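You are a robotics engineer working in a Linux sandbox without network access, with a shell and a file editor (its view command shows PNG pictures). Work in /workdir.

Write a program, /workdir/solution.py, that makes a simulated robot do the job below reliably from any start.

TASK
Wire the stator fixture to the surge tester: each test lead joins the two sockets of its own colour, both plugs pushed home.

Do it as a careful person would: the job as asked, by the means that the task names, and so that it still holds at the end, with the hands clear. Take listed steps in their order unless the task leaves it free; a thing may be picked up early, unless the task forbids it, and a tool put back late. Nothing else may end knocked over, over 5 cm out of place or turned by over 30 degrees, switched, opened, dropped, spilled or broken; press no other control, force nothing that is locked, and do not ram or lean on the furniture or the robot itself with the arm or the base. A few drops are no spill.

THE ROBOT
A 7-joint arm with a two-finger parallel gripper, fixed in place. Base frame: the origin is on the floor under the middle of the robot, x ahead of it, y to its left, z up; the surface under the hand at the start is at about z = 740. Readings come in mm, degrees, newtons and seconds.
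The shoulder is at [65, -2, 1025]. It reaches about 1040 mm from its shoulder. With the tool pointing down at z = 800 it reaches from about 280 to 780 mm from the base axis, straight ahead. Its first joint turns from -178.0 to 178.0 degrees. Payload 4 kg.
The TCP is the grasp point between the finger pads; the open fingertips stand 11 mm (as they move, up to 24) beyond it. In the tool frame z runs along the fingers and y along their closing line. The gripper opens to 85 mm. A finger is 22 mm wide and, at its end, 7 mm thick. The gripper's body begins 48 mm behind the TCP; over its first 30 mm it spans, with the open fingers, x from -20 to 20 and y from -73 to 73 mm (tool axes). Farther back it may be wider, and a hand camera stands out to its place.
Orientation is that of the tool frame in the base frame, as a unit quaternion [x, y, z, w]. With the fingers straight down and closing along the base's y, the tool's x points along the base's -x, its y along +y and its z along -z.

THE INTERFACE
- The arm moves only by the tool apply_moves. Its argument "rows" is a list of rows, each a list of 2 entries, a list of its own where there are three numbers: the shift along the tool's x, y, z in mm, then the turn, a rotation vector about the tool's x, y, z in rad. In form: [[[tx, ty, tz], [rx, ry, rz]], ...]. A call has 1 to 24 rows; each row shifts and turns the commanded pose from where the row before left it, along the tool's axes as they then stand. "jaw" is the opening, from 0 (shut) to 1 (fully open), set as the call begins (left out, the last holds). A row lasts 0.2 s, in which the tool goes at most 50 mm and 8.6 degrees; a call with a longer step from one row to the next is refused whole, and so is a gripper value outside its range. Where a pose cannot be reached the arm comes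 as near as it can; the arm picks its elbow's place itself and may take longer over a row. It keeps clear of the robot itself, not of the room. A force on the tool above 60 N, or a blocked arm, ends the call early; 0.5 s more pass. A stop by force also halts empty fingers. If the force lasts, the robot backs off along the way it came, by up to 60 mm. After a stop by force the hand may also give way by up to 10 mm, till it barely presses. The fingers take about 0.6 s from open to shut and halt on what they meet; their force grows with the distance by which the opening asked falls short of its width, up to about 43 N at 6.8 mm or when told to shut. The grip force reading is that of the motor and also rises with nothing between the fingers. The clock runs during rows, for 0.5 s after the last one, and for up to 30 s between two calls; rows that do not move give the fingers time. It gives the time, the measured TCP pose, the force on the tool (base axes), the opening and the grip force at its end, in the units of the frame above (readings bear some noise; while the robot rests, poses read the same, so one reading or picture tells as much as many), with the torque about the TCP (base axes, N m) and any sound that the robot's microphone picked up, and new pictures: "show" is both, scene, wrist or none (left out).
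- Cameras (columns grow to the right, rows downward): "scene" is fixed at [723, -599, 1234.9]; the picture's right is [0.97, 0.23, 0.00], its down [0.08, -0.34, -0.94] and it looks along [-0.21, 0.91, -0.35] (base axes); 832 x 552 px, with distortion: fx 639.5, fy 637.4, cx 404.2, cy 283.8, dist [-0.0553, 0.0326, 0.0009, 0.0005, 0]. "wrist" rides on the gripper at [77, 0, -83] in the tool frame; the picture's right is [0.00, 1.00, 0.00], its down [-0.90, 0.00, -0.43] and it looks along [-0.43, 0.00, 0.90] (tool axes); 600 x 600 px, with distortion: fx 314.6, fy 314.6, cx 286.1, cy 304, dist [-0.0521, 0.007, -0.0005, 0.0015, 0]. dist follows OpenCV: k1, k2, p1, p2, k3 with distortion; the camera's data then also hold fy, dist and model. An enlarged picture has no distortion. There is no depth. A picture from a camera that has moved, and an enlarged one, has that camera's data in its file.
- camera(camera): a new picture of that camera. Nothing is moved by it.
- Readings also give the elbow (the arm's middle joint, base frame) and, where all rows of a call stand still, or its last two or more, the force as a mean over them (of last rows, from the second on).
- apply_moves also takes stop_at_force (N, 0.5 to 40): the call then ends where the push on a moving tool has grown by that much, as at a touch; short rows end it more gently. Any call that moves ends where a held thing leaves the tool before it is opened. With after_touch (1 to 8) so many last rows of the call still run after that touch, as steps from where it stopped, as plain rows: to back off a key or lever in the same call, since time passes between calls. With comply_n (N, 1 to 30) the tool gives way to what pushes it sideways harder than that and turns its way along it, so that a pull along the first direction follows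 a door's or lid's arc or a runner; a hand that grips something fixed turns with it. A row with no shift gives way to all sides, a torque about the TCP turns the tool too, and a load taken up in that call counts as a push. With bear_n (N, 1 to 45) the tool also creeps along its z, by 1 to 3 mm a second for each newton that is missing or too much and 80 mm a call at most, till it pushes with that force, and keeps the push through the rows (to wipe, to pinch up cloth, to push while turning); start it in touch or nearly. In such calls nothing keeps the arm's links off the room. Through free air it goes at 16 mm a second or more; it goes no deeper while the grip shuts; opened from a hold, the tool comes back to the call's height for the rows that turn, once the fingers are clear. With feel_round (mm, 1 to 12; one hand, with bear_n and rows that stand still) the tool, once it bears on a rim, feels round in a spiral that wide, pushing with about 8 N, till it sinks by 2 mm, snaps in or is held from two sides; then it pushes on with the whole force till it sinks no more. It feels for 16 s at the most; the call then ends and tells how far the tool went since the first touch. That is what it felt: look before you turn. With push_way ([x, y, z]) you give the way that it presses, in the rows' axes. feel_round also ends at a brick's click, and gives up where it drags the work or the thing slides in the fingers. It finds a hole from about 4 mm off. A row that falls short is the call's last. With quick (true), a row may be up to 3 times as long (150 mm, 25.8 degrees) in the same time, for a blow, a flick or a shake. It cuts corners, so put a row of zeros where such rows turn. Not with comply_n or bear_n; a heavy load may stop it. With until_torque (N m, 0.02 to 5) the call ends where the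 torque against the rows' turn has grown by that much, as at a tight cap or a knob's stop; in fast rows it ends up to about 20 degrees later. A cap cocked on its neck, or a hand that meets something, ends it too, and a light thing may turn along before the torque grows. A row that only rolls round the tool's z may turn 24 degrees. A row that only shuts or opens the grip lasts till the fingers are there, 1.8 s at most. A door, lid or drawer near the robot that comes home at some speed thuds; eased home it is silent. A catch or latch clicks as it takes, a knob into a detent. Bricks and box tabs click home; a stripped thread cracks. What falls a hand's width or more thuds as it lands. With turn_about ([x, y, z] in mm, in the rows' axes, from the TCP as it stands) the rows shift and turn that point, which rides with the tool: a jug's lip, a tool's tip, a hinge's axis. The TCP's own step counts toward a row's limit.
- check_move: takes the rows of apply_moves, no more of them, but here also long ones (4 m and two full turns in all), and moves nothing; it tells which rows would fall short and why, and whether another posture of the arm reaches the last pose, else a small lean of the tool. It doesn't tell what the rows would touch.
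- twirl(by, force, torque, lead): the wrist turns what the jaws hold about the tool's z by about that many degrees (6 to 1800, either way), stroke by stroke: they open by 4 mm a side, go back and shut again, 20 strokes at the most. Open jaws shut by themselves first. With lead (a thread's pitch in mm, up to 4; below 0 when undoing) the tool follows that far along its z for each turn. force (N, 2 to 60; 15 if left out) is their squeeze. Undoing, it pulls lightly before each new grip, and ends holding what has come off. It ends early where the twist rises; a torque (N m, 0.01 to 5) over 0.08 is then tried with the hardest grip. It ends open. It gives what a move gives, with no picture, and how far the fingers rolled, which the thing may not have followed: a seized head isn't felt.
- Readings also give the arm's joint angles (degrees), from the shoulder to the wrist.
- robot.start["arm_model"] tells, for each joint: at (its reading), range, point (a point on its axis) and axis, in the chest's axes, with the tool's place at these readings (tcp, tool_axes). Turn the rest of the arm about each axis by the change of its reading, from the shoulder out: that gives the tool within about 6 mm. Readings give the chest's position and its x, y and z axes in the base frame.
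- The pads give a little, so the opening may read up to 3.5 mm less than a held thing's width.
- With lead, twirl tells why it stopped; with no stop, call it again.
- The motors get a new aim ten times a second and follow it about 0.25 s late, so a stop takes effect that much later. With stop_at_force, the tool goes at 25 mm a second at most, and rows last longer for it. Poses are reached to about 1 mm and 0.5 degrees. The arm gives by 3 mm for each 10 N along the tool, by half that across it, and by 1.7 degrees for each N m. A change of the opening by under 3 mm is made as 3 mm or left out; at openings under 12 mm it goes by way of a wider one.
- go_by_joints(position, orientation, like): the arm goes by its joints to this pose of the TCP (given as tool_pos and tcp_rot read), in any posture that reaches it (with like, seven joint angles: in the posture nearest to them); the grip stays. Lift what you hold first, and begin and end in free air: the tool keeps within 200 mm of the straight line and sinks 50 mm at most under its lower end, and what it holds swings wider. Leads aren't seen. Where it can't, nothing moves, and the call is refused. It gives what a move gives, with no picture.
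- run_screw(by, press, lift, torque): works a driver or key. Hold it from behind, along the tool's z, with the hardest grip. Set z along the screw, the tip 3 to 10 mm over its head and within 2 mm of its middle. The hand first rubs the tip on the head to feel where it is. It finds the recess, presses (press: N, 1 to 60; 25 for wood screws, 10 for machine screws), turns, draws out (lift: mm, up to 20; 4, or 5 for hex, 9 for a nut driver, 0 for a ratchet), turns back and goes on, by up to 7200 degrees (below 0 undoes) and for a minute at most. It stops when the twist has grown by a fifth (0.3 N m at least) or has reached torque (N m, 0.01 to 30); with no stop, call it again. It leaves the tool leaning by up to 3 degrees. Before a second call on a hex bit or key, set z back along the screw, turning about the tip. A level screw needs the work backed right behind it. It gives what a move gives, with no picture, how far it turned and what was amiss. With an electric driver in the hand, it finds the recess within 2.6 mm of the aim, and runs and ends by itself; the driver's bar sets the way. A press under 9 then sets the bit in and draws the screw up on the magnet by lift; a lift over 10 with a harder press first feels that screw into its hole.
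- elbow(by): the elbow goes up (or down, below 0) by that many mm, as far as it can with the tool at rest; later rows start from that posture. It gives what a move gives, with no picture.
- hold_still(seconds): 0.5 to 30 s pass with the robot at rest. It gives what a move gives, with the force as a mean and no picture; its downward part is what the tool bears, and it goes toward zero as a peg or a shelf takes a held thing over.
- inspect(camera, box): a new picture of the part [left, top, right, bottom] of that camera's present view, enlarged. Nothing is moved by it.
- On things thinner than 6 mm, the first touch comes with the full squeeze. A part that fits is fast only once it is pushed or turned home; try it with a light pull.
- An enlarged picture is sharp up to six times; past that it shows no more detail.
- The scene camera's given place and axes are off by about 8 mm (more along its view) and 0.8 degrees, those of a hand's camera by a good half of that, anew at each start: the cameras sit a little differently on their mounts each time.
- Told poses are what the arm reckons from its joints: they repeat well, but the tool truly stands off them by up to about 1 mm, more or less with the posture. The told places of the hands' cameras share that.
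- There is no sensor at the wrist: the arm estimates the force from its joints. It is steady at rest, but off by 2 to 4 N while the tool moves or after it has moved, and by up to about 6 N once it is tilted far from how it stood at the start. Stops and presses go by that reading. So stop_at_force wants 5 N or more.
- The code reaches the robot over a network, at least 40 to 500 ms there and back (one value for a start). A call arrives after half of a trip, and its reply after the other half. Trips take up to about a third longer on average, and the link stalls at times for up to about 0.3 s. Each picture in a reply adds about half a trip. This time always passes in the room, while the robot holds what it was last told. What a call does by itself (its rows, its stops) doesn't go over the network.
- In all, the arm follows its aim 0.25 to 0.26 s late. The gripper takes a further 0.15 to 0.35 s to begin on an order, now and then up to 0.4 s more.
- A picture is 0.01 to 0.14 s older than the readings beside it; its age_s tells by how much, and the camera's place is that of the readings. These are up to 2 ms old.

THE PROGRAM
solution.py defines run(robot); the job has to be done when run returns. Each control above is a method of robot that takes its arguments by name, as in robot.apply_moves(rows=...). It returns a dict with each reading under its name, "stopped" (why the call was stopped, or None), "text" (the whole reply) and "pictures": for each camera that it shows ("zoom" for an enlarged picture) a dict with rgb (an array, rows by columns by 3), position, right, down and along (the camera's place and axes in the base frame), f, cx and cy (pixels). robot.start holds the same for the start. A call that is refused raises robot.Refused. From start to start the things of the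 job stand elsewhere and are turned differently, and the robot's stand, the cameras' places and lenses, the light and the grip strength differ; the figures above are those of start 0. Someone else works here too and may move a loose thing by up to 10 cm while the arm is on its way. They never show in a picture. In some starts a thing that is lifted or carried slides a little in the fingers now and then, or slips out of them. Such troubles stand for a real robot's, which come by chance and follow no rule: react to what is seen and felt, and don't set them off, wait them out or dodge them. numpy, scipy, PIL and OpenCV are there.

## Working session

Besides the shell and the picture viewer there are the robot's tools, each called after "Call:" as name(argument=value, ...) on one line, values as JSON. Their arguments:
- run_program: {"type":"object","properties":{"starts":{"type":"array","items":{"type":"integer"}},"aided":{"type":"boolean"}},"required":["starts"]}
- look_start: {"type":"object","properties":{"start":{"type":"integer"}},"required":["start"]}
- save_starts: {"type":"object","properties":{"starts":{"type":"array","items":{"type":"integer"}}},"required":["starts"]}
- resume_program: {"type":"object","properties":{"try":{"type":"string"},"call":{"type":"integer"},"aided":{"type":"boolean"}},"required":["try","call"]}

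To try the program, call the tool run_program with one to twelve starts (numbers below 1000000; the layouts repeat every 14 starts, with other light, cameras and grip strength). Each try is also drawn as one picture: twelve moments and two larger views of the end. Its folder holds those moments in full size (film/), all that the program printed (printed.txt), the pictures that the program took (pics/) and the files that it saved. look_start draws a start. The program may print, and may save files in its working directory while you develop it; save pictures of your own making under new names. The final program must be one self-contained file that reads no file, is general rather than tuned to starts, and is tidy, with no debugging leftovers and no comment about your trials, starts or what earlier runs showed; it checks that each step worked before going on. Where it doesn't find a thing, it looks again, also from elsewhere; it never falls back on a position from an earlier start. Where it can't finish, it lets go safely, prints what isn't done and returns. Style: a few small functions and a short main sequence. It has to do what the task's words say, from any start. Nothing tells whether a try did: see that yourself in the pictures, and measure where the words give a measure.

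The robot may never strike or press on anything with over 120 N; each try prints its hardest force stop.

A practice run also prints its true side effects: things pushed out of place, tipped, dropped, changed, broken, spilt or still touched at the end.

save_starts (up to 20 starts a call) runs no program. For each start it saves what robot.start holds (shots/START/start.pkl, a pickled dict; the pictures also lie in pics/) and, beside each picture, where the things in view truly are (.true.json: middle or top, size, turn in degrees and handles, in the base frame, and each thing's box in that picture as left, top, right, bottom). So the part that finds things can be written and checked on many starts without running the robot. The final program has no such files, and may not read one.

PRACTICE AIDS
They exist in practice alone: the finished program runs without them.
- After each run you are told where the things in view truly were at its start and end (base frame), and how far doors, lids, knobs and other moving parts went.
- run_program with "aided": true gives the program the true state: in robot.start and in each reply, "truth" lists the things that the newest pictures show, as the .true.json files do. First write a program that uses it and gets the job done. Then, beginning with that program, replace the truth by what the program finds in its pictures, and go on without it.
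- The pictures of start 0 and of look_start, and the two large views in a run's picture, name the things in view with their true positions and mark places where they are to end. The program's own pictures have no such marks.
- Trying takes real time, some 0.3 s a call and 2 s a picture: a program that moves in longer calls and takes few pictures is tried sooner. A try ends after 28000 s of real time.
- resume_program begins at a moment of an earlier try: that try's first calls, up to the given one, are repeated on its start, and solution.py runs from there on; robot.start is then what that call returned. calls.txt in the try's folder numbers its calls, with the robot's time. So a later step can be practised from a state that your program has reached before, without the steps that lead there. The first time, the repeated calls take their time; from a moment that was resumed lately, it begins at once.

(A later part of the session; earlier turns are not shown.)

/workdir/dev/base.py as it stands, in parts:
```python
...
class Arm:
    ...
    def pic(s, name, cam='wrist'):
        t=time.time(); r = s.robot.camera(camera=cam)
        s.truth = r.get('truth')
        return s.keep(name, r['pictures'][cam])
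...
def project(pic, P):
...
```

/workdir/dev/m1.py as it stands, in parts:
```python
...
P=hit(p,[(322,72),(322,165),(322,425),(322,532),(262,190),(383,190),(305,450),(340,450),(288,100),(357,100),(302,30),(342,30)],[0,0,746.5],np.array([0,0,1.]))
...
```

View /workdir/v/a.png

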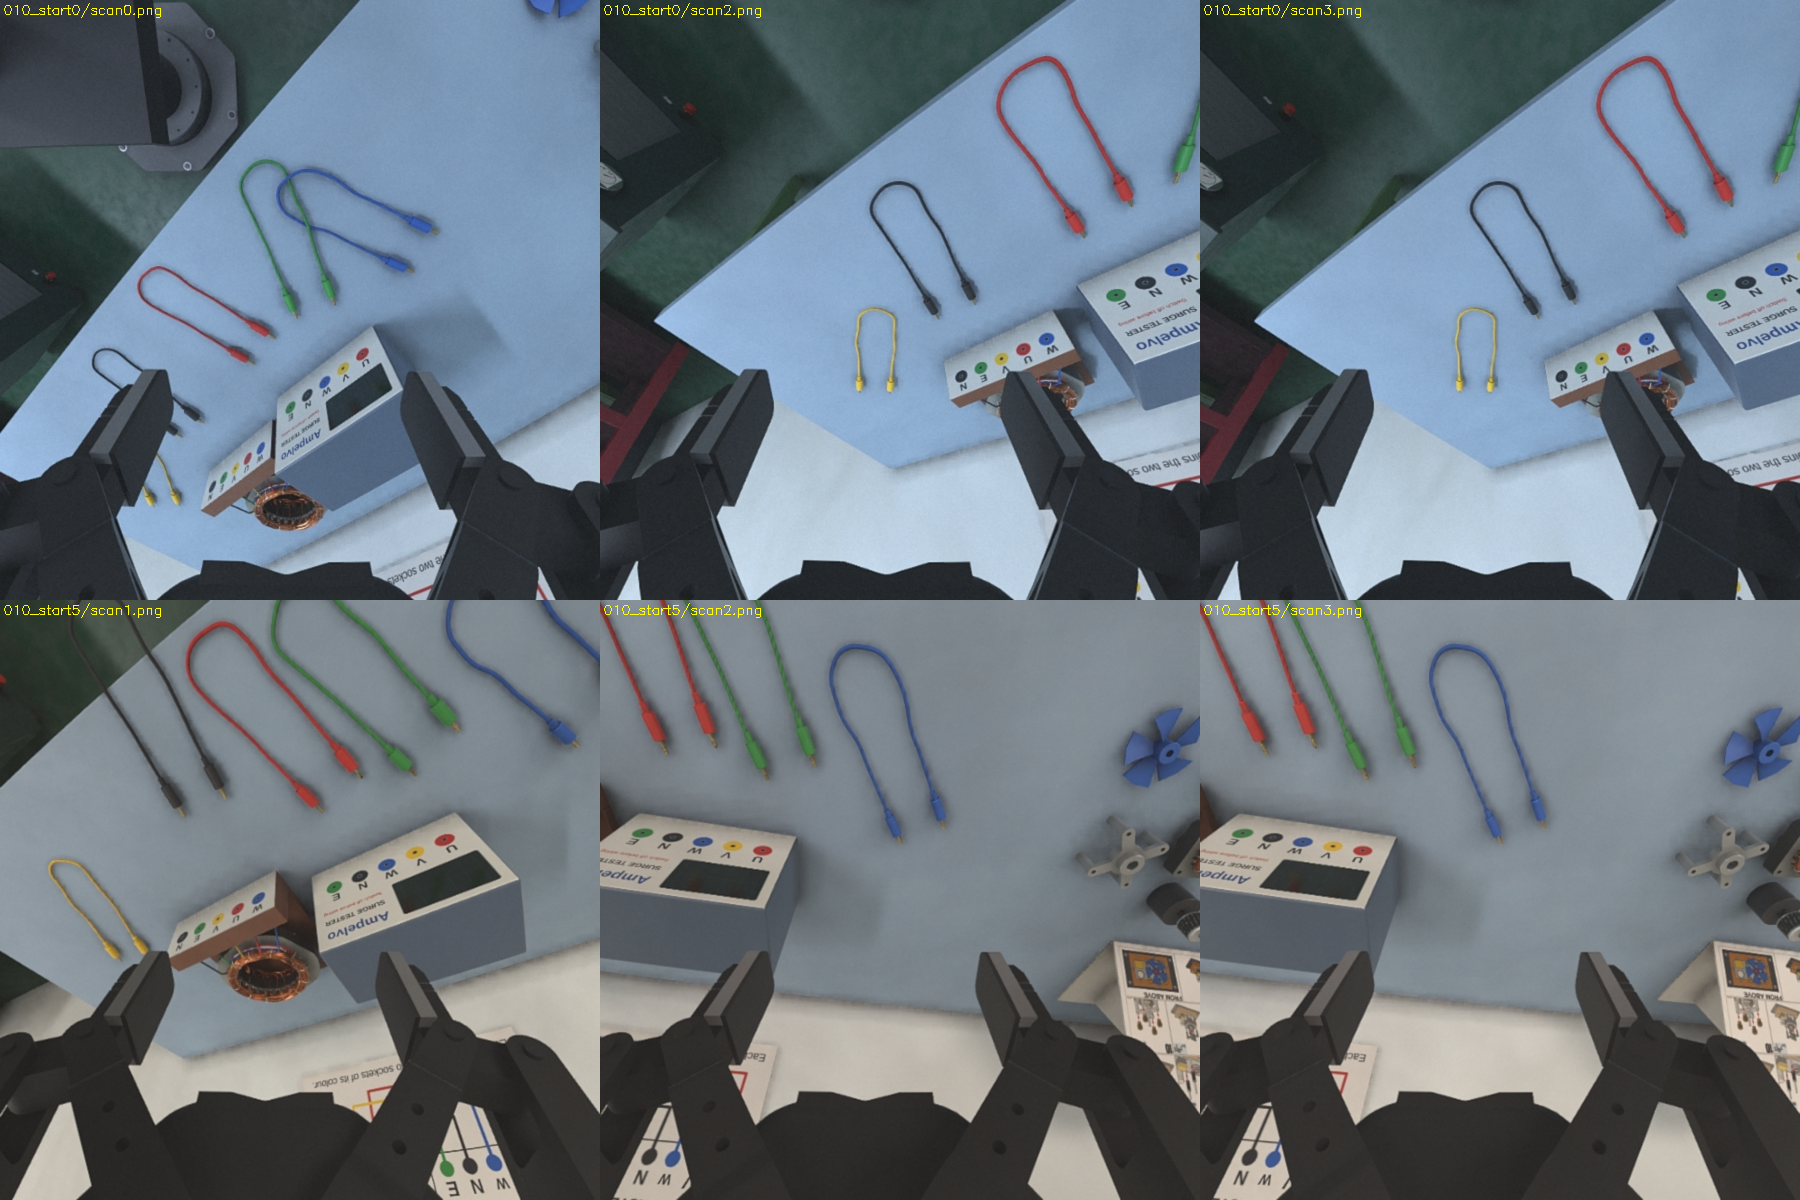

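View /workdir/v/b.png

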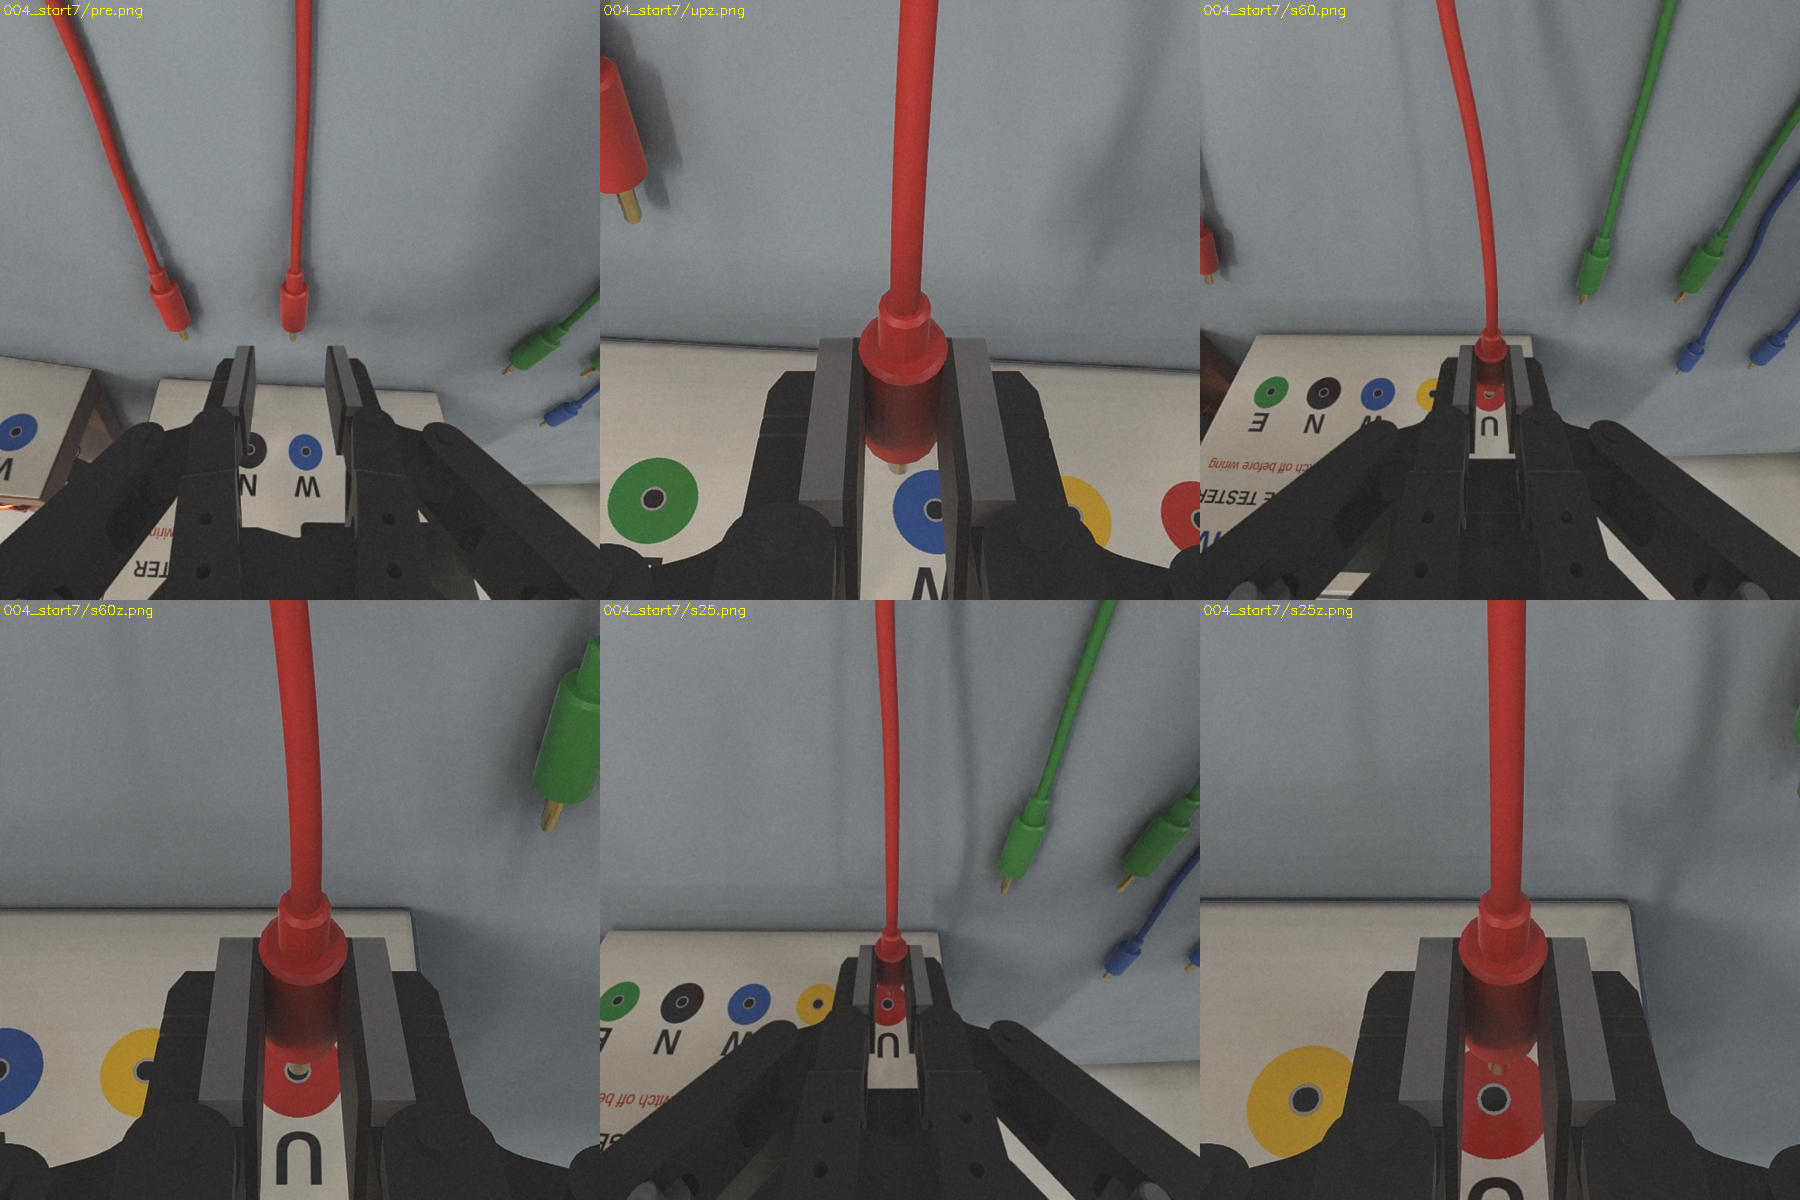

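```bash
cd /workdir && cat > /tmp/a.py <<'E'
import pickle,numpy as np,cv2,sys
sys.path.insert(0,'dev')
from base import *
t=[]
for s in range(14):
    st=pickle.load(open(f'shots/{s}/start.pkl','rb'))
    m=st['arm_model']; pic=st['pictures']['wrist']
    R=Rot.from_quat(st['tcp_rot']); p=np.array(st['tool_pos'])
    print(s,st['tool_pos'],st['finger_gap'],np.round(np.array(m['point'][1])+st['chest position'],1),st['joint angles'], np.round(R.inv().apply(pic['position']-p),1))
    if s<6:
        im=cv2.resize(pic['rgb'][330:520,60:530,::-1],None,fx=2,fy=2,interpolation=cv2.INTER_CUBIC)
        im=(255*(im/255.)**.7).astype(np.uint8)
        for sg in(-1,1):
          for x in(-11,11):
            for y in (42.6,49.6):
              for z in (11,-26):
                u=(project(pic,p+R.apply([x,sg*y,z]))[0]-[60,330]+.25)*2
                cv2.circle(im,tuple(int(round(k)) for k in u),2,(0,0,255) if z>0 else (0,255,255),-1)
        t.append(im)
print(m)
cv2.imwrite('v/a.png',np.vstack([np.hstack(t[i:i+2]) for i in (0,2,4)]))
E
python /tmp/a.py
```

```text
0 [255.5, 382.1, 1084.7] 85.2 [  64.9   -2.4 1024.9] [63.0, 16.1, 0.4, 80.2, -0.1, 83.6, 117.4] [ 77.   -0.7 -83.6]
1 [113.6, 359.0, 1166.5] 85.2 [ 6.5300e+01 -6.0000e-01  1.0248e+03] [83.2, 6.8, 2.2, 77.1, -0.2, 96.1, 99.1] [ 76.3  -0.9 -83.6]
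2 [102.8, 362.0, 1091.1] 85.3 [ 6.530e+01 -7.000e-01  1.025e+03] [81.3, 7.3, -2.0, 90.4, 0.2, 82.4, 96.7] [ 76.2   0.4 -83.8]
3 [413.5, -107.8, 1115.7] 85.2 [  61.2   -5.2 1024.8] [13.1, 7.9, 35.9, 86.4, -4.6, 87.2, -157.2] [ 75.3  -0.8 -83.8]
4 [435.1, 110.1, 1092.9] 85.3 [  57.4   -4.7 1024.9] [-30.1, 22.1, -67.7, 84.5, 20.5, 86.8, 142.7] [ 76.2   0.  -83.5]
5 [445.6, -311.0, 1072.8] 85.0 [  57.9   -4.8 1024.7] [-25.8, 26.1, 22.5, 69.0, -9.7, 86.6, -133.3] [ 76.7  -0.6 -81.6]
6 [459.3, 19.0, 1097.8] 85.1 [  56.5   -3.8 1024.7] [-41.4, 23.1, -66.1, 82.0, 21.0, 88.3, 156.4] [ 76.1   0.7 -83.8]
7 [453.0, -137.5, 1077.1] 85.2 [  60.5   -5.3 1024.8] [5.1, 15.4, 33.1, 84.7, -8.4, 82.3, -151.8] [ 77.3  -0.7 -83.5]
8 [118.8, 356.4, 1108.2] 85.3 [ 6.5200e+01 -8.0000e-01  1.0247e+03] [79.8, 6.6, -0.7, 88.0, 0.1, 85.4, 99.5] [ 77.7   1.  -83.8]
9 [404.8, -270.3, 1103.3] 85.1 [  57.9   -4.9 1024.8] [-23.4, 17.3, 21.5, 76.0, -6.3, 87.8, -135.7] [ 76.6  -1.1 -83.7]
10 [387.2, 248.0, 1165.0] 85.2 [  62.9   -4.4 1024.7] [33.1, 13.7, -5.4, 68.8, 1.3, 97.4, 141.9] [ 77.1   0.7 -83.7]
11 [343.7, -273.7, 1121.0] 85.2 [  56.6   -4.1 1024.8] [-39.7, 10.8, 5.7, 80.6, -1.1, 88.7, -134.7] [ 77.9  -0.6 -83.3]
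12 [385.3, 197.2, 1140.0] 85.1 [  61.8   -4.8 1024.8] [21.0, 9.6, -12.4, 78.9, 2.1, 91.7, 146.8] [ 75.9   0.4 -83.5]
13 [57.8, 371.7, 1088.3] 85.1 [6.5200e+01 2.0000e-01 1.0246e+03] [89.9, 8.3, -0.2, 89.6, 0.0, 82.1, 89.9] [ 77.5   0.3 -83.5]
{'at': [89.91, 8.26, -0.23, 89.64, 0.04, 82.1, 89.86], 'range': [[-175.0, 175.0], [-126.0, 126.0], [-175.0, 175.0], [2.0, 145.0], [-175.0, 175.0], [-117.0, 117.0], [-175.0, 175.0]], 'point': [[60.0, 0.0, -128.4], [65.4, 0.0, 0.0], [71.8, 30.2, 208.2], [65.5, 60.4, 416.4], [58.6, 266.8, 387.8], [58.2, 371.8, 373.2], [58.0, 371.7, 205.7]], 'axis': [[0.0, 0.0, 1.0], [-1.0, 0.0016, 0.0], [-0.0002, -0.1436, -0.9896], [-1.0, -0.0024, 0.0006], [0.0024, -0.9905, 0.1374], [-1.0, -0.0025, -0.0001], [-0.0001, 0.0001, 1.0]], 'slides': [False, False, False, False, False, False, False], 'tcp': [58.0, 371.7, 63.7], 'tool_axes': [[-1.0, -0.0001, -0.0001], [-0.0001, 1.0, -0.0001], [0.0001, -0.0001, -1.0]]}
```

View /workdir/v/a.png

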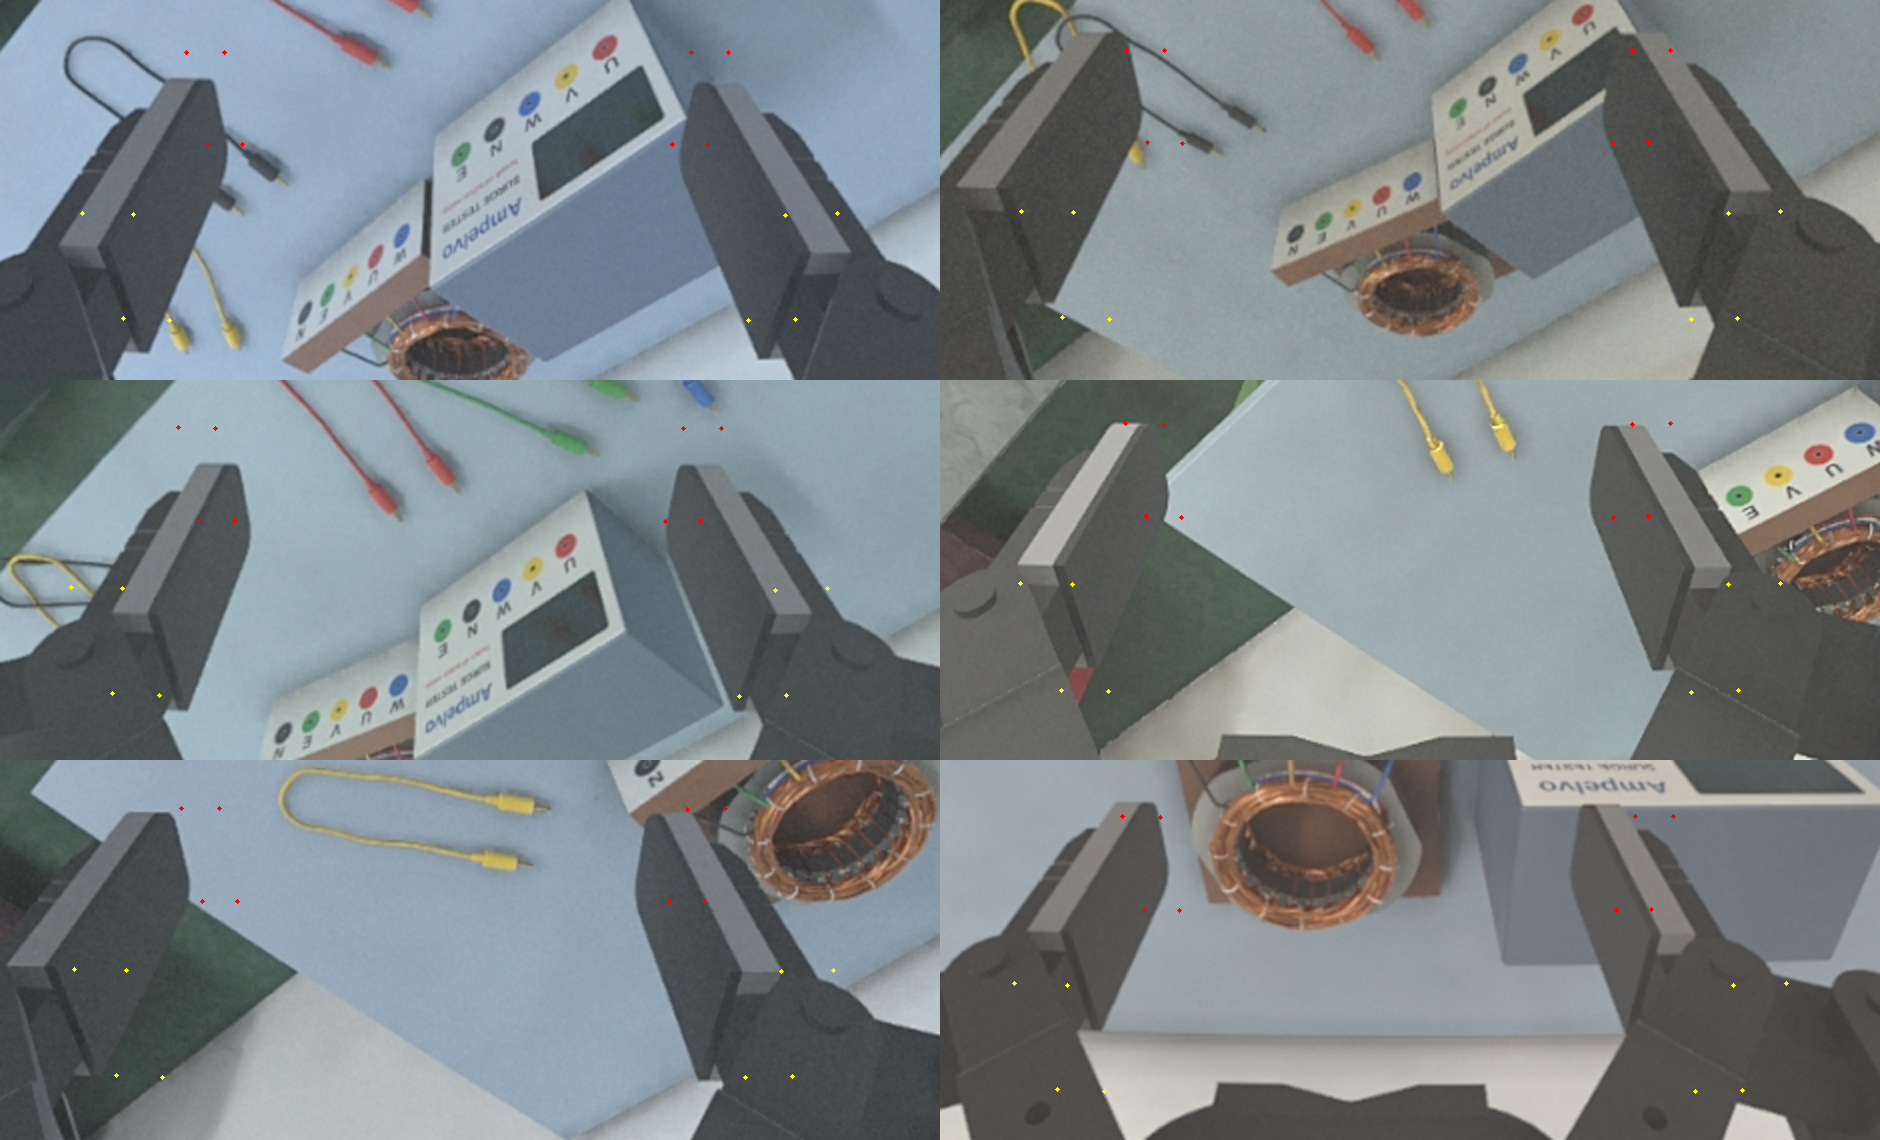

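```bash
mkdir -p /workdir/src && cd /workdir && cat > dev/cal.py <<'E'
import pickle,numpy as np,cv2,sys,glob
from scipy.optimize import least_squares
from scipy.spatial.transform import Rotation as Rot
from scipy.ndimage import map_coordinates, gaussian_filter1d

class View:
    def __init__(self, picture, place, turn, mount=np.zeros(6)):
        self.rgb = picture['rgb'].astype(np.float32)
        self.origin = picture['position'] + turn.apply(mount[:3])
        self.axes = Rot.from_rotvec(turn.apply(mount[3:]), degrees=True).apply([picture[k] for k in ('right', 'down', 'along')])
        self.focal = np.array([picture['f'], picture.get('fy', picture['f'])])
        self.centre = np.array([picture['cx'], picture['cy']])
        self.dist = picture.get('dist', np.zeros(5))
    def project(self, points):
        x, y, z = np.moveaxis((points - self.origin) @ self.axes.T, -1, 0)
        x, y = x / z, y / z
        k1, k2, p1, p2, k3 = self.dist
        r2 = x * x + y * y
        gain = 1 + r2 * (k1 + r2 * (k2 + r2 * k3)) + 2 * (p1 * y + p2 * x)
        return np.stack([x * gain + p2 * r2, y * gain + p1 * r2], -1) * self.focal + self.centre

def pad(side, gap, tip=11, r=5, half=11, base=-26, thick=7.4):
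    a=np.radians(np.linspace(0,90,7))
    prof=[(s*(half-r+r*np.cos(t)), tip-r+r*np.sin(t)) for s in(-1,1) for t in a]+[(-half,base),(half,base)]
    return np.array([(x,side*(gap/2+y),z) for x,z in prof for y in (0,thick)])
if __name__=='__main__':
  t=[]
  for s in (0,3,5,9):
    ims=[pickle.load(open(f,'rb'))['rgb'] for f in sorted(glob.glob(f'runs/010_start{s}/scan*.pkl'))]
    im=np.max(ims,0)[335:525]
    im=np.hstack([im[:,60:220],im[:,370:530]])
    im=cv2.resize(im[...,::-1],None,fx=3,fy=3,interpolation=cv2.INTER_CUBIC)
    t.append((255*(im/255.)**.6).astype(np.uint8))
  cv2.imwrite('v/a.png',np.vstack([np.hstack(t[i:i+2]) for i in (0,2)]))
E
python dev/cal.py
```

```text
(no output)
```

View /workdir/v/a.png

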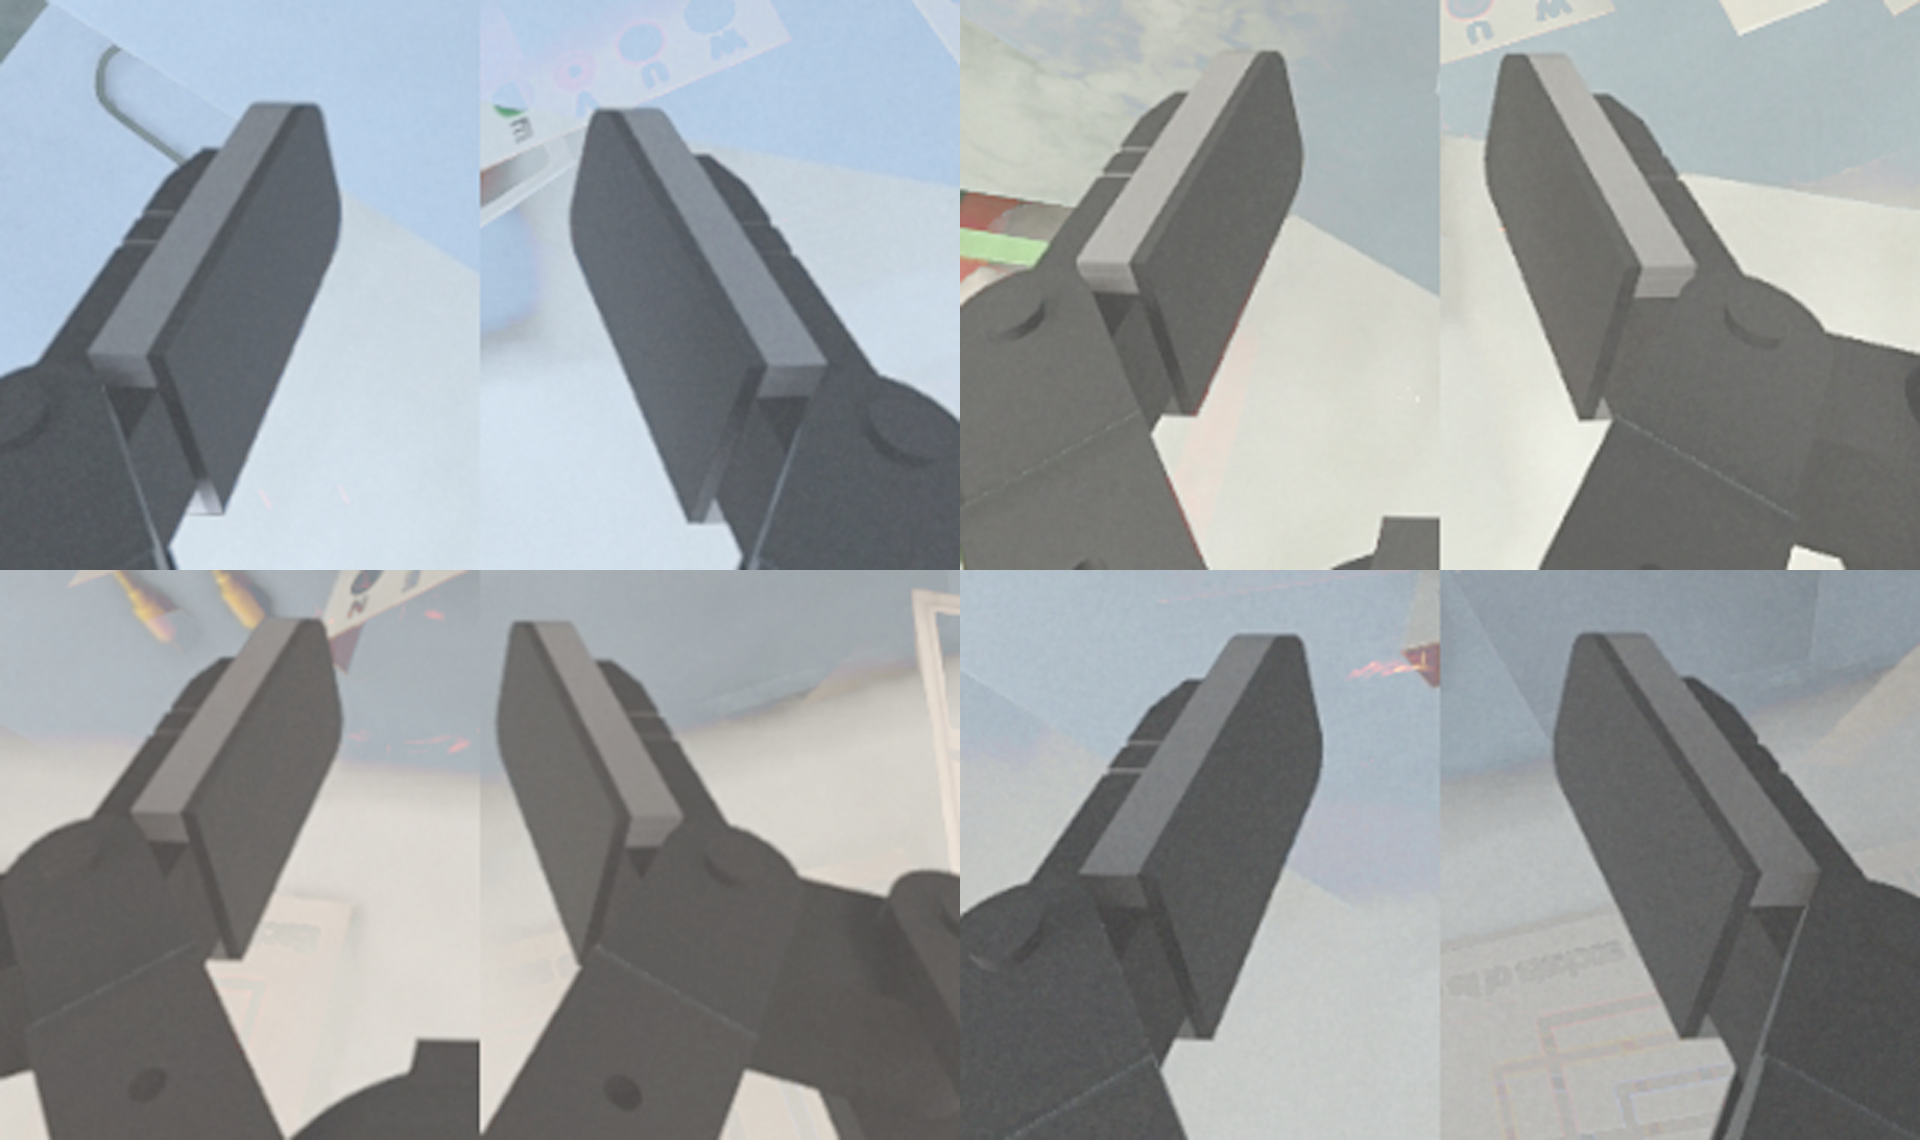

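```bash
cd /workdir && cat > src/a_geom.py <<'E'
"""Wires the stator fixture to the surge tester with five colour-coded test leads."""
from itertools import permutations

import cv2
import numpy as np
from scipy.ndimage import gaussian_filter1d, map_coordinates
from scipy.optimize import least_squares
from scipy.spatial import ConvexHull
from scipy.spatial.transform import Rotation


# ---------------------------------------------------------------- geometry (mm, degrees)

class Pose:
    """A rigid placement; a * b is b given in the axes of a."""

    def __init__(self, place, turn):
        self.place, self.turn = np.array(place, float), turn

    def __mul__(self, other):
        return Pose(self.apply(other.place), self.turn * other.turn)

    def inv(self):
        return Pose(-self.turn.inv().apply(self.place), self.turn.inv())

    def apply(self, points):
        return points @ self.turn.as_matrix().T + self.place

    def shifted(self, by):
        return Pose(self.place + by, self.turn)

    @property
    def heading(self):
        x, y, _ = self.turn.apply([1, 0, 0])
        return np.degrees(np.arctan2(y, x))


def pose(x=0, y=0, z=0, roll=0, pitch=0, yaw=0):
    return Pose([x, y, z], Rotation.from_euler('xyz', [roll, pitch, yaw], degrees=True))


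def tool_pose(reply):
    return Pose(reply['tool_pos'], Rotation.from_quat(reply['tcp_rot']))


def ring(x, radius, count=24):
    """A circle round the x axis."""
    angles = np.linspace(0, 2 * np.pi, count, endpoint=False)
    return np.c_[np.full(count, x), radius * np.cos(angles), radius * np.sin(angles)]


def wrap(angle):
    return (angle + 180) % 360 - 180


# ---------------------------------------------------------------- pictures

class View:
    """A picture with the model of its camera."""

    def __init__(self, picture, correction=pose()):
        axes = np.array([picture[key] for key in ('right', 'down', 'along')])
        self.camera = correction * Pose(picture['position'], Rotation.from_matrix(axes.T))
        self.rgb = np.asarray(picture['rgb'], np.float32)
        self.focal = np.array([picture['f'], picture.get('fy', picture['f'])])
        self.centre = np.array([picture['cx'], picture['cy']])
        self.distortion = picture.get('dist', np.zeros(5))

    def project(self, points):
        x, y, z = np.moveaxis(self.camera.inv().apply(points), -1, 0)
        x, y = np.clip([x, y] / np.maximum(z, 1e-3), -1.6, 1.6)
        k1, k2, p1, p2, k3 = self.distortion
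        r2 = x * x + y * y
        gain = 1 + r2 * (k1 + r2 * (k2 + r2 * k3)) + 2 * (p1 * y + p2 * x)
        return np.stack([x * gain + p2 * r2, y * gain + p1 * r2], -1) * self.focal + self.centre


def sample(image, pixels, outside=0.0):
    return map_coordinates(image, [pixels[..., 1], pixels[..., 0]], order=1, cval=outside)


def outline(view, placed, body, count=48):
    """Points of a convex body that lie on its outline, and the outline's normals in the picture."""
    pixels = view.project(placed.apply(body))
    loop = ConvexHull(pixels).vertices
    loop = np.r_[loop, loop[0]]
    sides = np.diff(pixels[loop], axis=0)
    lengths = np.linalg.norm(sides, axis=1)
    at = np.interp((np.arange(count) + 0.5) / count * lengths.sum(), np.r_[0, np.cumsum(lengths)], range(len(loop)))
    side, part = at.astype(int), at[:, None] % 1
    points = body[loop[side]] * (1 - part) + body[loop[side + 1]] * part
    return points, sides[side, ::-1] * [1, -1] / lengths[side, None]


def find_edges(view, placed, body, image, reach):
    """Where the image falls off within reach (mm) of the body's outline: points, normals, pixels, steps."""
    points, normals = outline(view, placed, body)
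    scale = view.focal[0] / np.linalg.norm(placed.place + placed.turn.apply(body.mean(0)) - view.camera.place)
    offsets = np.arange(-reach * scale - 2, reach * scale + 2, 0.25)
    lines = view.project(placed.apply(points))[:, None] + normals[:, None] * offsets[:, None]
    fall = -10 * np.nan_to_num(gaussian_filter1d(sample(image, lines, np.nan), 4, order=1, mode='nearest'))
    best = (fall * np.exp(-0.5 * (offsets / offsets[0]) ** 2)).argmax(1)
    each = np.arange(len(points))
    return points, normals / scale, lines[each, best], fall[each, best]


def fit(view, parts, guess, spread, reaches=(4, 2, 1, 0.6)):
    """Lays the outlines of parts, as (body, image that is high on it), on the picture.

    spread is the doubt in the guess along and about its own axes. Gives the pose and, for each
    part, the share of its outline that was found.
    """
    change = np.zeros(6)
    for reach in reaches:
        found = [find_edges(view, guess * pose(*change), body, image, reach) for body, image in parts]
        points, normals, pixels, steps = map(np.concatenate, zip(*found))
        weights = np.clip(steps / 0.2 - 0.5, 0, 1)

        def misses(values):
            return ((view.project((guess * pose(*values)).apply(points)) - pixels) * normals).sum(1) / (reach / 4)

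        def costs(values):
            miss = misses(values)
            return np.r_[weights * miss / np.sqrt(1 + miss ** 2), values / spread]

        change = least_squares(costs, change, x_scale=spread, max_nfev=20).x
    met = (weights > 0.3) & (np.abs(misses(change)) < 3)
    return guess * pose(*change), met.reshape(len(parts), -1).mean(1)
E
cat > dev/cal.py <<'E'
import pickle,sys,glob
exec(open('src/a_geom.py').read())
def pad(side, gap, tip=11, r=5, half=11, base=-26, thick=1.3):
    a=np.radians(np.linspace(0,90,7))
    prof=[(s*(half-r+r*np.cos(t)), tip-r+r*np.sin(t)) for s in(-1,1) for t in a]+[(-half,base),(half,base)]
    return np.array([(x,side*(gap/2+y),z) for x,z in prof for y in (0,thick)])
S=[0,1,2,3,4,5,6,8,9,10,11,12]
D={}
for s in S:
    ps=[pickle.load(open(f,'rb')) for f in sorted(glob.glob(f'runs/010_start{s}/scan*.pkl'))]
    p=ps[0]; v=View(p,tool_pose(p).inv()); 
    im=np.log(np.max([cv2.GaussianBlur(q['rgb'].astype(np.float32).mean(2),(0,0),.7) for q in ps],0)+8)
    D[s]=(v,-im,p['gap'])
def coarse(v,im,pads):
    o=[outline(v,pose(),b) for b in pads]; pts=np.concatenate([a for a,_ in o]); n=np.concatenate([a for _,a in o])
    g=np.mgrid[-12:13,-12:13,-12:13].reshape(3,-1).T
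    px=v.project(pts+g[:,None])
    sc=np.clip(sample(im,px-2*n)-sample(im,px+2*n),0,.5).mean(1)
    return pose(*g[sc.argmax()]),sc.max()
shape=np.array([11,5,11,-26,1.3]); P={}
for it in range(3):
  E=[]
  for s in S:
    v,im,gap=D[s]; pads=[pad(k,gap,*shape) for k in(-1,1)]
    g,sc=coarse(v,im,pads)
    P[s],q=fit(v,[(b,im) for b in pads],g,np.array([5,5,5,.4,.4,.4]),(2,1,.6))
    if it==2: print(s,g.place,round(sc,2),P[s].place.round(2),P[s].turn.as_rotvec(degrees=True).round(2),q.round(2))
    E.append([find_edges(v,P[s],b,im,1.2) for b in pads])
  print('mean',np.mean([P[s].place for s in S],0).round(2))
  from scipy.spatial import cKDTree
  def res(x):
    out=[]
    for i,(s,e) in enumerate(zip(S,E)):
        v,im,gap=D[s]; Q=P[s]*pose(*x[4+3*i:7+3*i])
        for k,(pt,n,px,st) in zip((-1,1),e):
            b=v.project(Q.apply(pad(k,gap,11,x[0],x[1],x[2],x[3]))); eq=ConvexHull(b).equations
            out.append((px@eq[:,:2].T+eq[:,2]).max(1)*(st>.15))
    return np.concatenate(out)
  o=least_squares(res,np.r_[shape[1:],np.zeros(36)],loss='cauchy',f_scale=.5,max_nfev=10); shape[1:]=o.x[:4]; print(shape.round(2),np.median(np.abs(o.fun)))
pickle.dump({s:(P[s].place,P[s].turn) for s in S},open('dev/mounts.pkl','wb'))
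t=[]
for s in (0,3,5,9):
    v,im,gap=D[s]; I=cv2.resize(np.exp(-im).clip(0,255).astype(np.uint8),None,fx=3,fy=3,interpolation=cv2.INTER_CUBIC); I=cv2.cvtColor(I,cv2.COLOR_GRAY2BGR)
    for k in(-1,1):
        pt,_=outline(v,P[s],pad(k,gap,*shape))
        for u in v.project(P[s].apply(pt)): cv2.circle(I,tuple(np.round(u*3+1).astype(int).tolist()),1,(0,0,255),-1)
    I=I[335*3:525*3]; t.append(np.hstack([I[:,300:660],I[:,1110:1470]]))
cv2.imwrite('v/a.png',np.vstack([np.hstack(t[i:i+2]) for i in (0,2)]))
E
time python dev/cal.py
```

```text
mean [-0.15 -2.02  2.41]
[ 11.     4.99  10.89 -26.28   1.41] 0.09095029531717103
mean [-0.21 -2.03  2.57]
[ 11.     5.01  10.88 -26.3    1.42] 0.09568667009430953
0 [ 1. -1. -5.] 0.44 [ 0.41 -0.8  -5.07] [-0.13  0.06  0.34] [0.98 0.88]
1 [ 8. -5. -3.] 0.44 [ 8.38 -4.87 -3.15] [0.12 0.54 0.15] [0.94 0.85]
2 [-8.  2.  3.] 0.44 [-7.81  1.87  2.95] [ 0.12 -0.28  0.13] [0.98 0.88]
3 [-1. -4.  5.] 0.44 [-1.17 -3.53  5.13] [0.   0.31 0.25] [0.96 0.88]
4 [ 3. -8. -2.] 0.37 [ 2.6  -8.   -1.66] [-0.04  0.21  0.11] [0.65 0.88]
5 [-3. -6. 12.] 0.44 [-3.18 -5.79 12.32] [ 0.13 -0.13  0.44] [0.88 0.81]
6 [-2. -8.  5.] 0.42 [-1.67 -8.15  4.67] [0.1  0.41 0.43] [0.85 0.88]
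8 [-4.  3.  5.] 0.43 [-3.54  2.9   4.71] [0.11 0.21 0.63] [0.85 0.88]
9 [ 3.  1. -3.] 0.41 [ 3.17  1.32 -3.17] [ 0.08  0.31 -0.19] [0.85 0.88]
10 [ 0. -1. -1.] 0.41 [-0.04 -0.7  -1.24] [ 0.05 -0.33  0.02] [0.79 0.88]
11 [ 3.  0. 10.] 0.4 [2.92 0.26 9.86] [ 0.08  0.12 -0.62] [0.85 0.85]
12 [-3.  1.  6.] 0.42 [-2.77  1.18  5.78] [ 0.29 -0.12  0.25] [0.92 0.85]
mean [-0.23 -2.03  2.6 ]
[ 11.     5.03  10.89 -26.31   1.42] 0.09754219796816255
real	0m9.508s
user	0m10.544s
sys	0m0.788s
```

View /workdir/v/a.png

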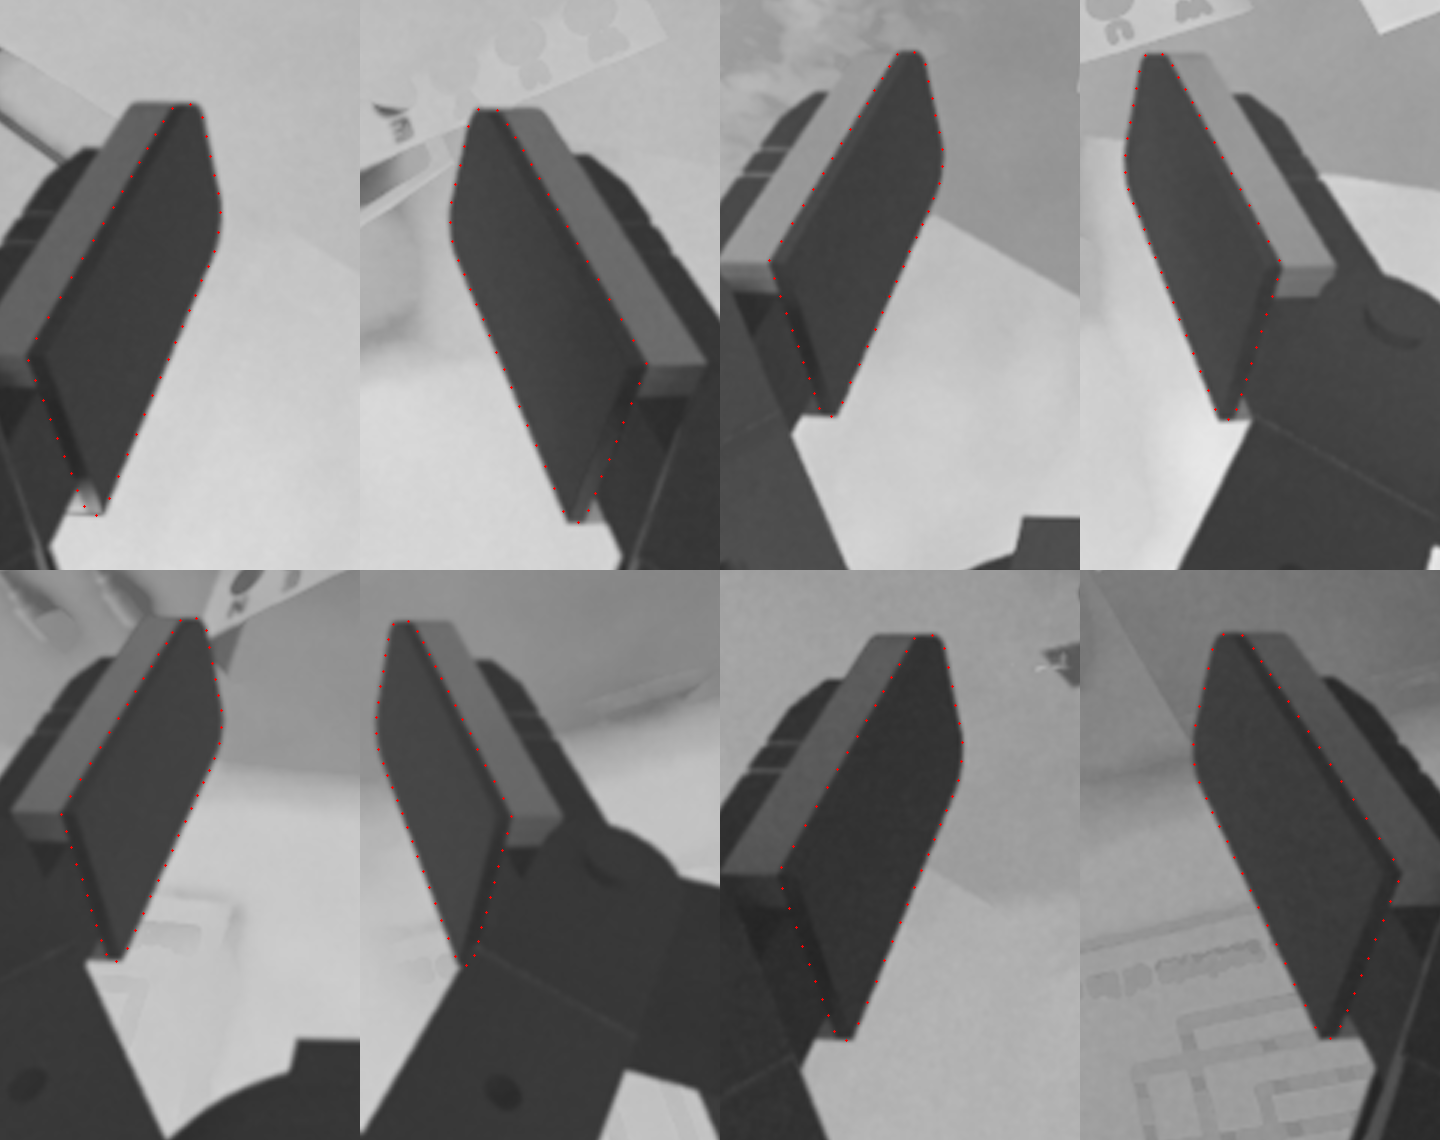

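```bash
cd /workdir && head -c 700 runs/010_start0/scan0.truth | strings | head -5; python - <<'E'
import pickle
try:
    t=pickle.load(open('/workdir/runs/010_start0/scan0.truth','rb')); print(t[2]); print([x['name'] for x in t])
except Exception as e: print(e)
E
cat > dev/load.py <<'E'
import pickle,sys,glob
for f in sorted(glob.glob('/workdir/src/*.py')): exec(open(f).read())
S=[0,1,2,3,4,5,6,8,9,10,11,12]
MOUNT={s:Pose(*v) for s,v in pickle.load(open('/workdir/dev/mounts.pkl','rb')).items()}
def scans(s):
    out=[]
    for f in sorted(glob.glob(f'/workdir/runs/010_start{s}/scan*.pkl')):
        p=pickle.load(open(f,'rb')); T=tool_pose(p)
        if out and np.linalg.norm(out[-1].tool.place-T.place)<3: continue
        v=View(p,T*MOUNT[s].inv()*T.inv()); v.tool=T
        try: v.truth=pickle.load(open(f[:-3]+'truth','rb'))
        except Exception:
            import json; v.truth=eval(open(f[:-3]+'truth').read())
        out.append(v)
    return out
E
cat > /tmp/a.py <<'E'
exec(open('dev/load.py').read())
from collections import defaultdict
C=defaultdict(list)
def rgbat(v,P): 
    u=v.project(P); 
    if u.min()<5 or u[:,0].max()>595 or u[:,1].max()>340: return None
    return np.stack([sample(v.rgb[...,k],u) for k in range(3)],-1)
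def feat(c,t):
    d=np.log(c+8)-np.log(t+8); return [d[0]-d[1],d[2]-d[1],d.mean()]
for s in S:
    T=[]
    for v in scans(s):
        for t in v.truth:
            if 'plug' not in t['name']: continue
            P=pose(*t['centre'],yaw=t['yaw']+90)
            c=rgbat(v,P.apply(np.array([[x,y,3] for x in(-10,-5,0,5) for y in(-2,0,2)],float)))
            a=np.linspace(0,6.28,20); tb=rgbat(v,P.apply(np.c_[40*np.cos(a),28*np.sin(a),0*a-6.5]))
            pin=rgbat(v,P.apply(np.array([[x,0,0] for x in(18,20,22)],float)))
            if c is None or tb is None or pin is None: continue
            tb=np.median(tb,0); T.append(tb); C[t['name'].split()[0]].append(feat(np.median(c,0),tb)); C['pin'].append(feat(pin.mean(0),tb))
    print(s,np.median(T,0).round(),np.min(T,0).round(),np.max(T,0).round())
for k,x in C.items(): print(k,len(x),np.percentile(x,[2,50,98],axis=0).T.round(2).tolist())
E
python /tmp/a.py
```

```text
{'name': 'blue test plug', 'centre': [315.0, 536.0, 746.0], 'size': [13.0, 13.0, 54.0], 'yaw': -23.0, 'tilt': 90, 'foot_top_z': [739.0, 754.0]}
['blue test lead', 'blue test plug', 'blue test plug', 'green test lead', 'green test plug', 'green test plug', 'red test lead', 'red test plug', 'red test plug', 'black test lead', 'black test plug', 'black test plug', 'yellow test lead', 'yellow test plug', 'yellow test plug', 'surge tester']
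0 [128. 157. 189.] [120. 147. 179.] [133. 162. 196.]
1 [101. 114. 118.] [ 97. 109. 111.] [113. 128. 130.]
2 [131. 158. 170.] [115. 139. 152.] [141. 170. 182.]
3 [123. 138. 142.] [118. 134. 137.] [138. 154. 157.]
4 [114. 134. 152.] [101. 119. 136.] [115. 136. 156.]
5 [120. 129. 137.] [112. 122. 129.] [126. 136. 143.]
6 [112. 131. 140.] [105. 123. 131.] [119. 140. 149.]
8 [100. 116. 122.] [ 89. 104. 109.] [104. 121. 126.]
9 [114. 129. 140.] [ 92. 104. 114.] [133. 150. 161.]
10 [77. 85. 90.] [72. 80. 85.] [83. 90. 95.]
11 [119. 126. 131.] [103. 110. 115.] [131. 140. 143.]
12 [122. 136. 137.] [107. 120. 123.] [145. 160. 163.]
blue 22 [[-0.26, -0.23, -0.14], [0.35, 0.39, 0.42], [-0.4, -0.34, -0.19]]
pin 161 [[0.09, 0.14, 0.22], [-0.4, -0.26, -0.15], [-0.44, -0.26, -0.08]]
green 34 [[-0.51, -0.47, -0.4], [-0.66, -0.61, -0.55], [-0.47, -0.42, -0.32]]
red 37 [[0.87, 0.99, 1.1], [-0.17, -0.14, -0.11], [-0.52, -0.43, -0.27]]
black 38 [[0.08, 0.1, 0.13], [-0.08, -0.07, -0.04], [-0.89, -0.79, -0.7]]
yellow 30 [[0.27, 0.28, 0.3], [-1.12, -1.02, -0.81], [-0.18, -0.11, -0.05]]bash: strings: command not found
```

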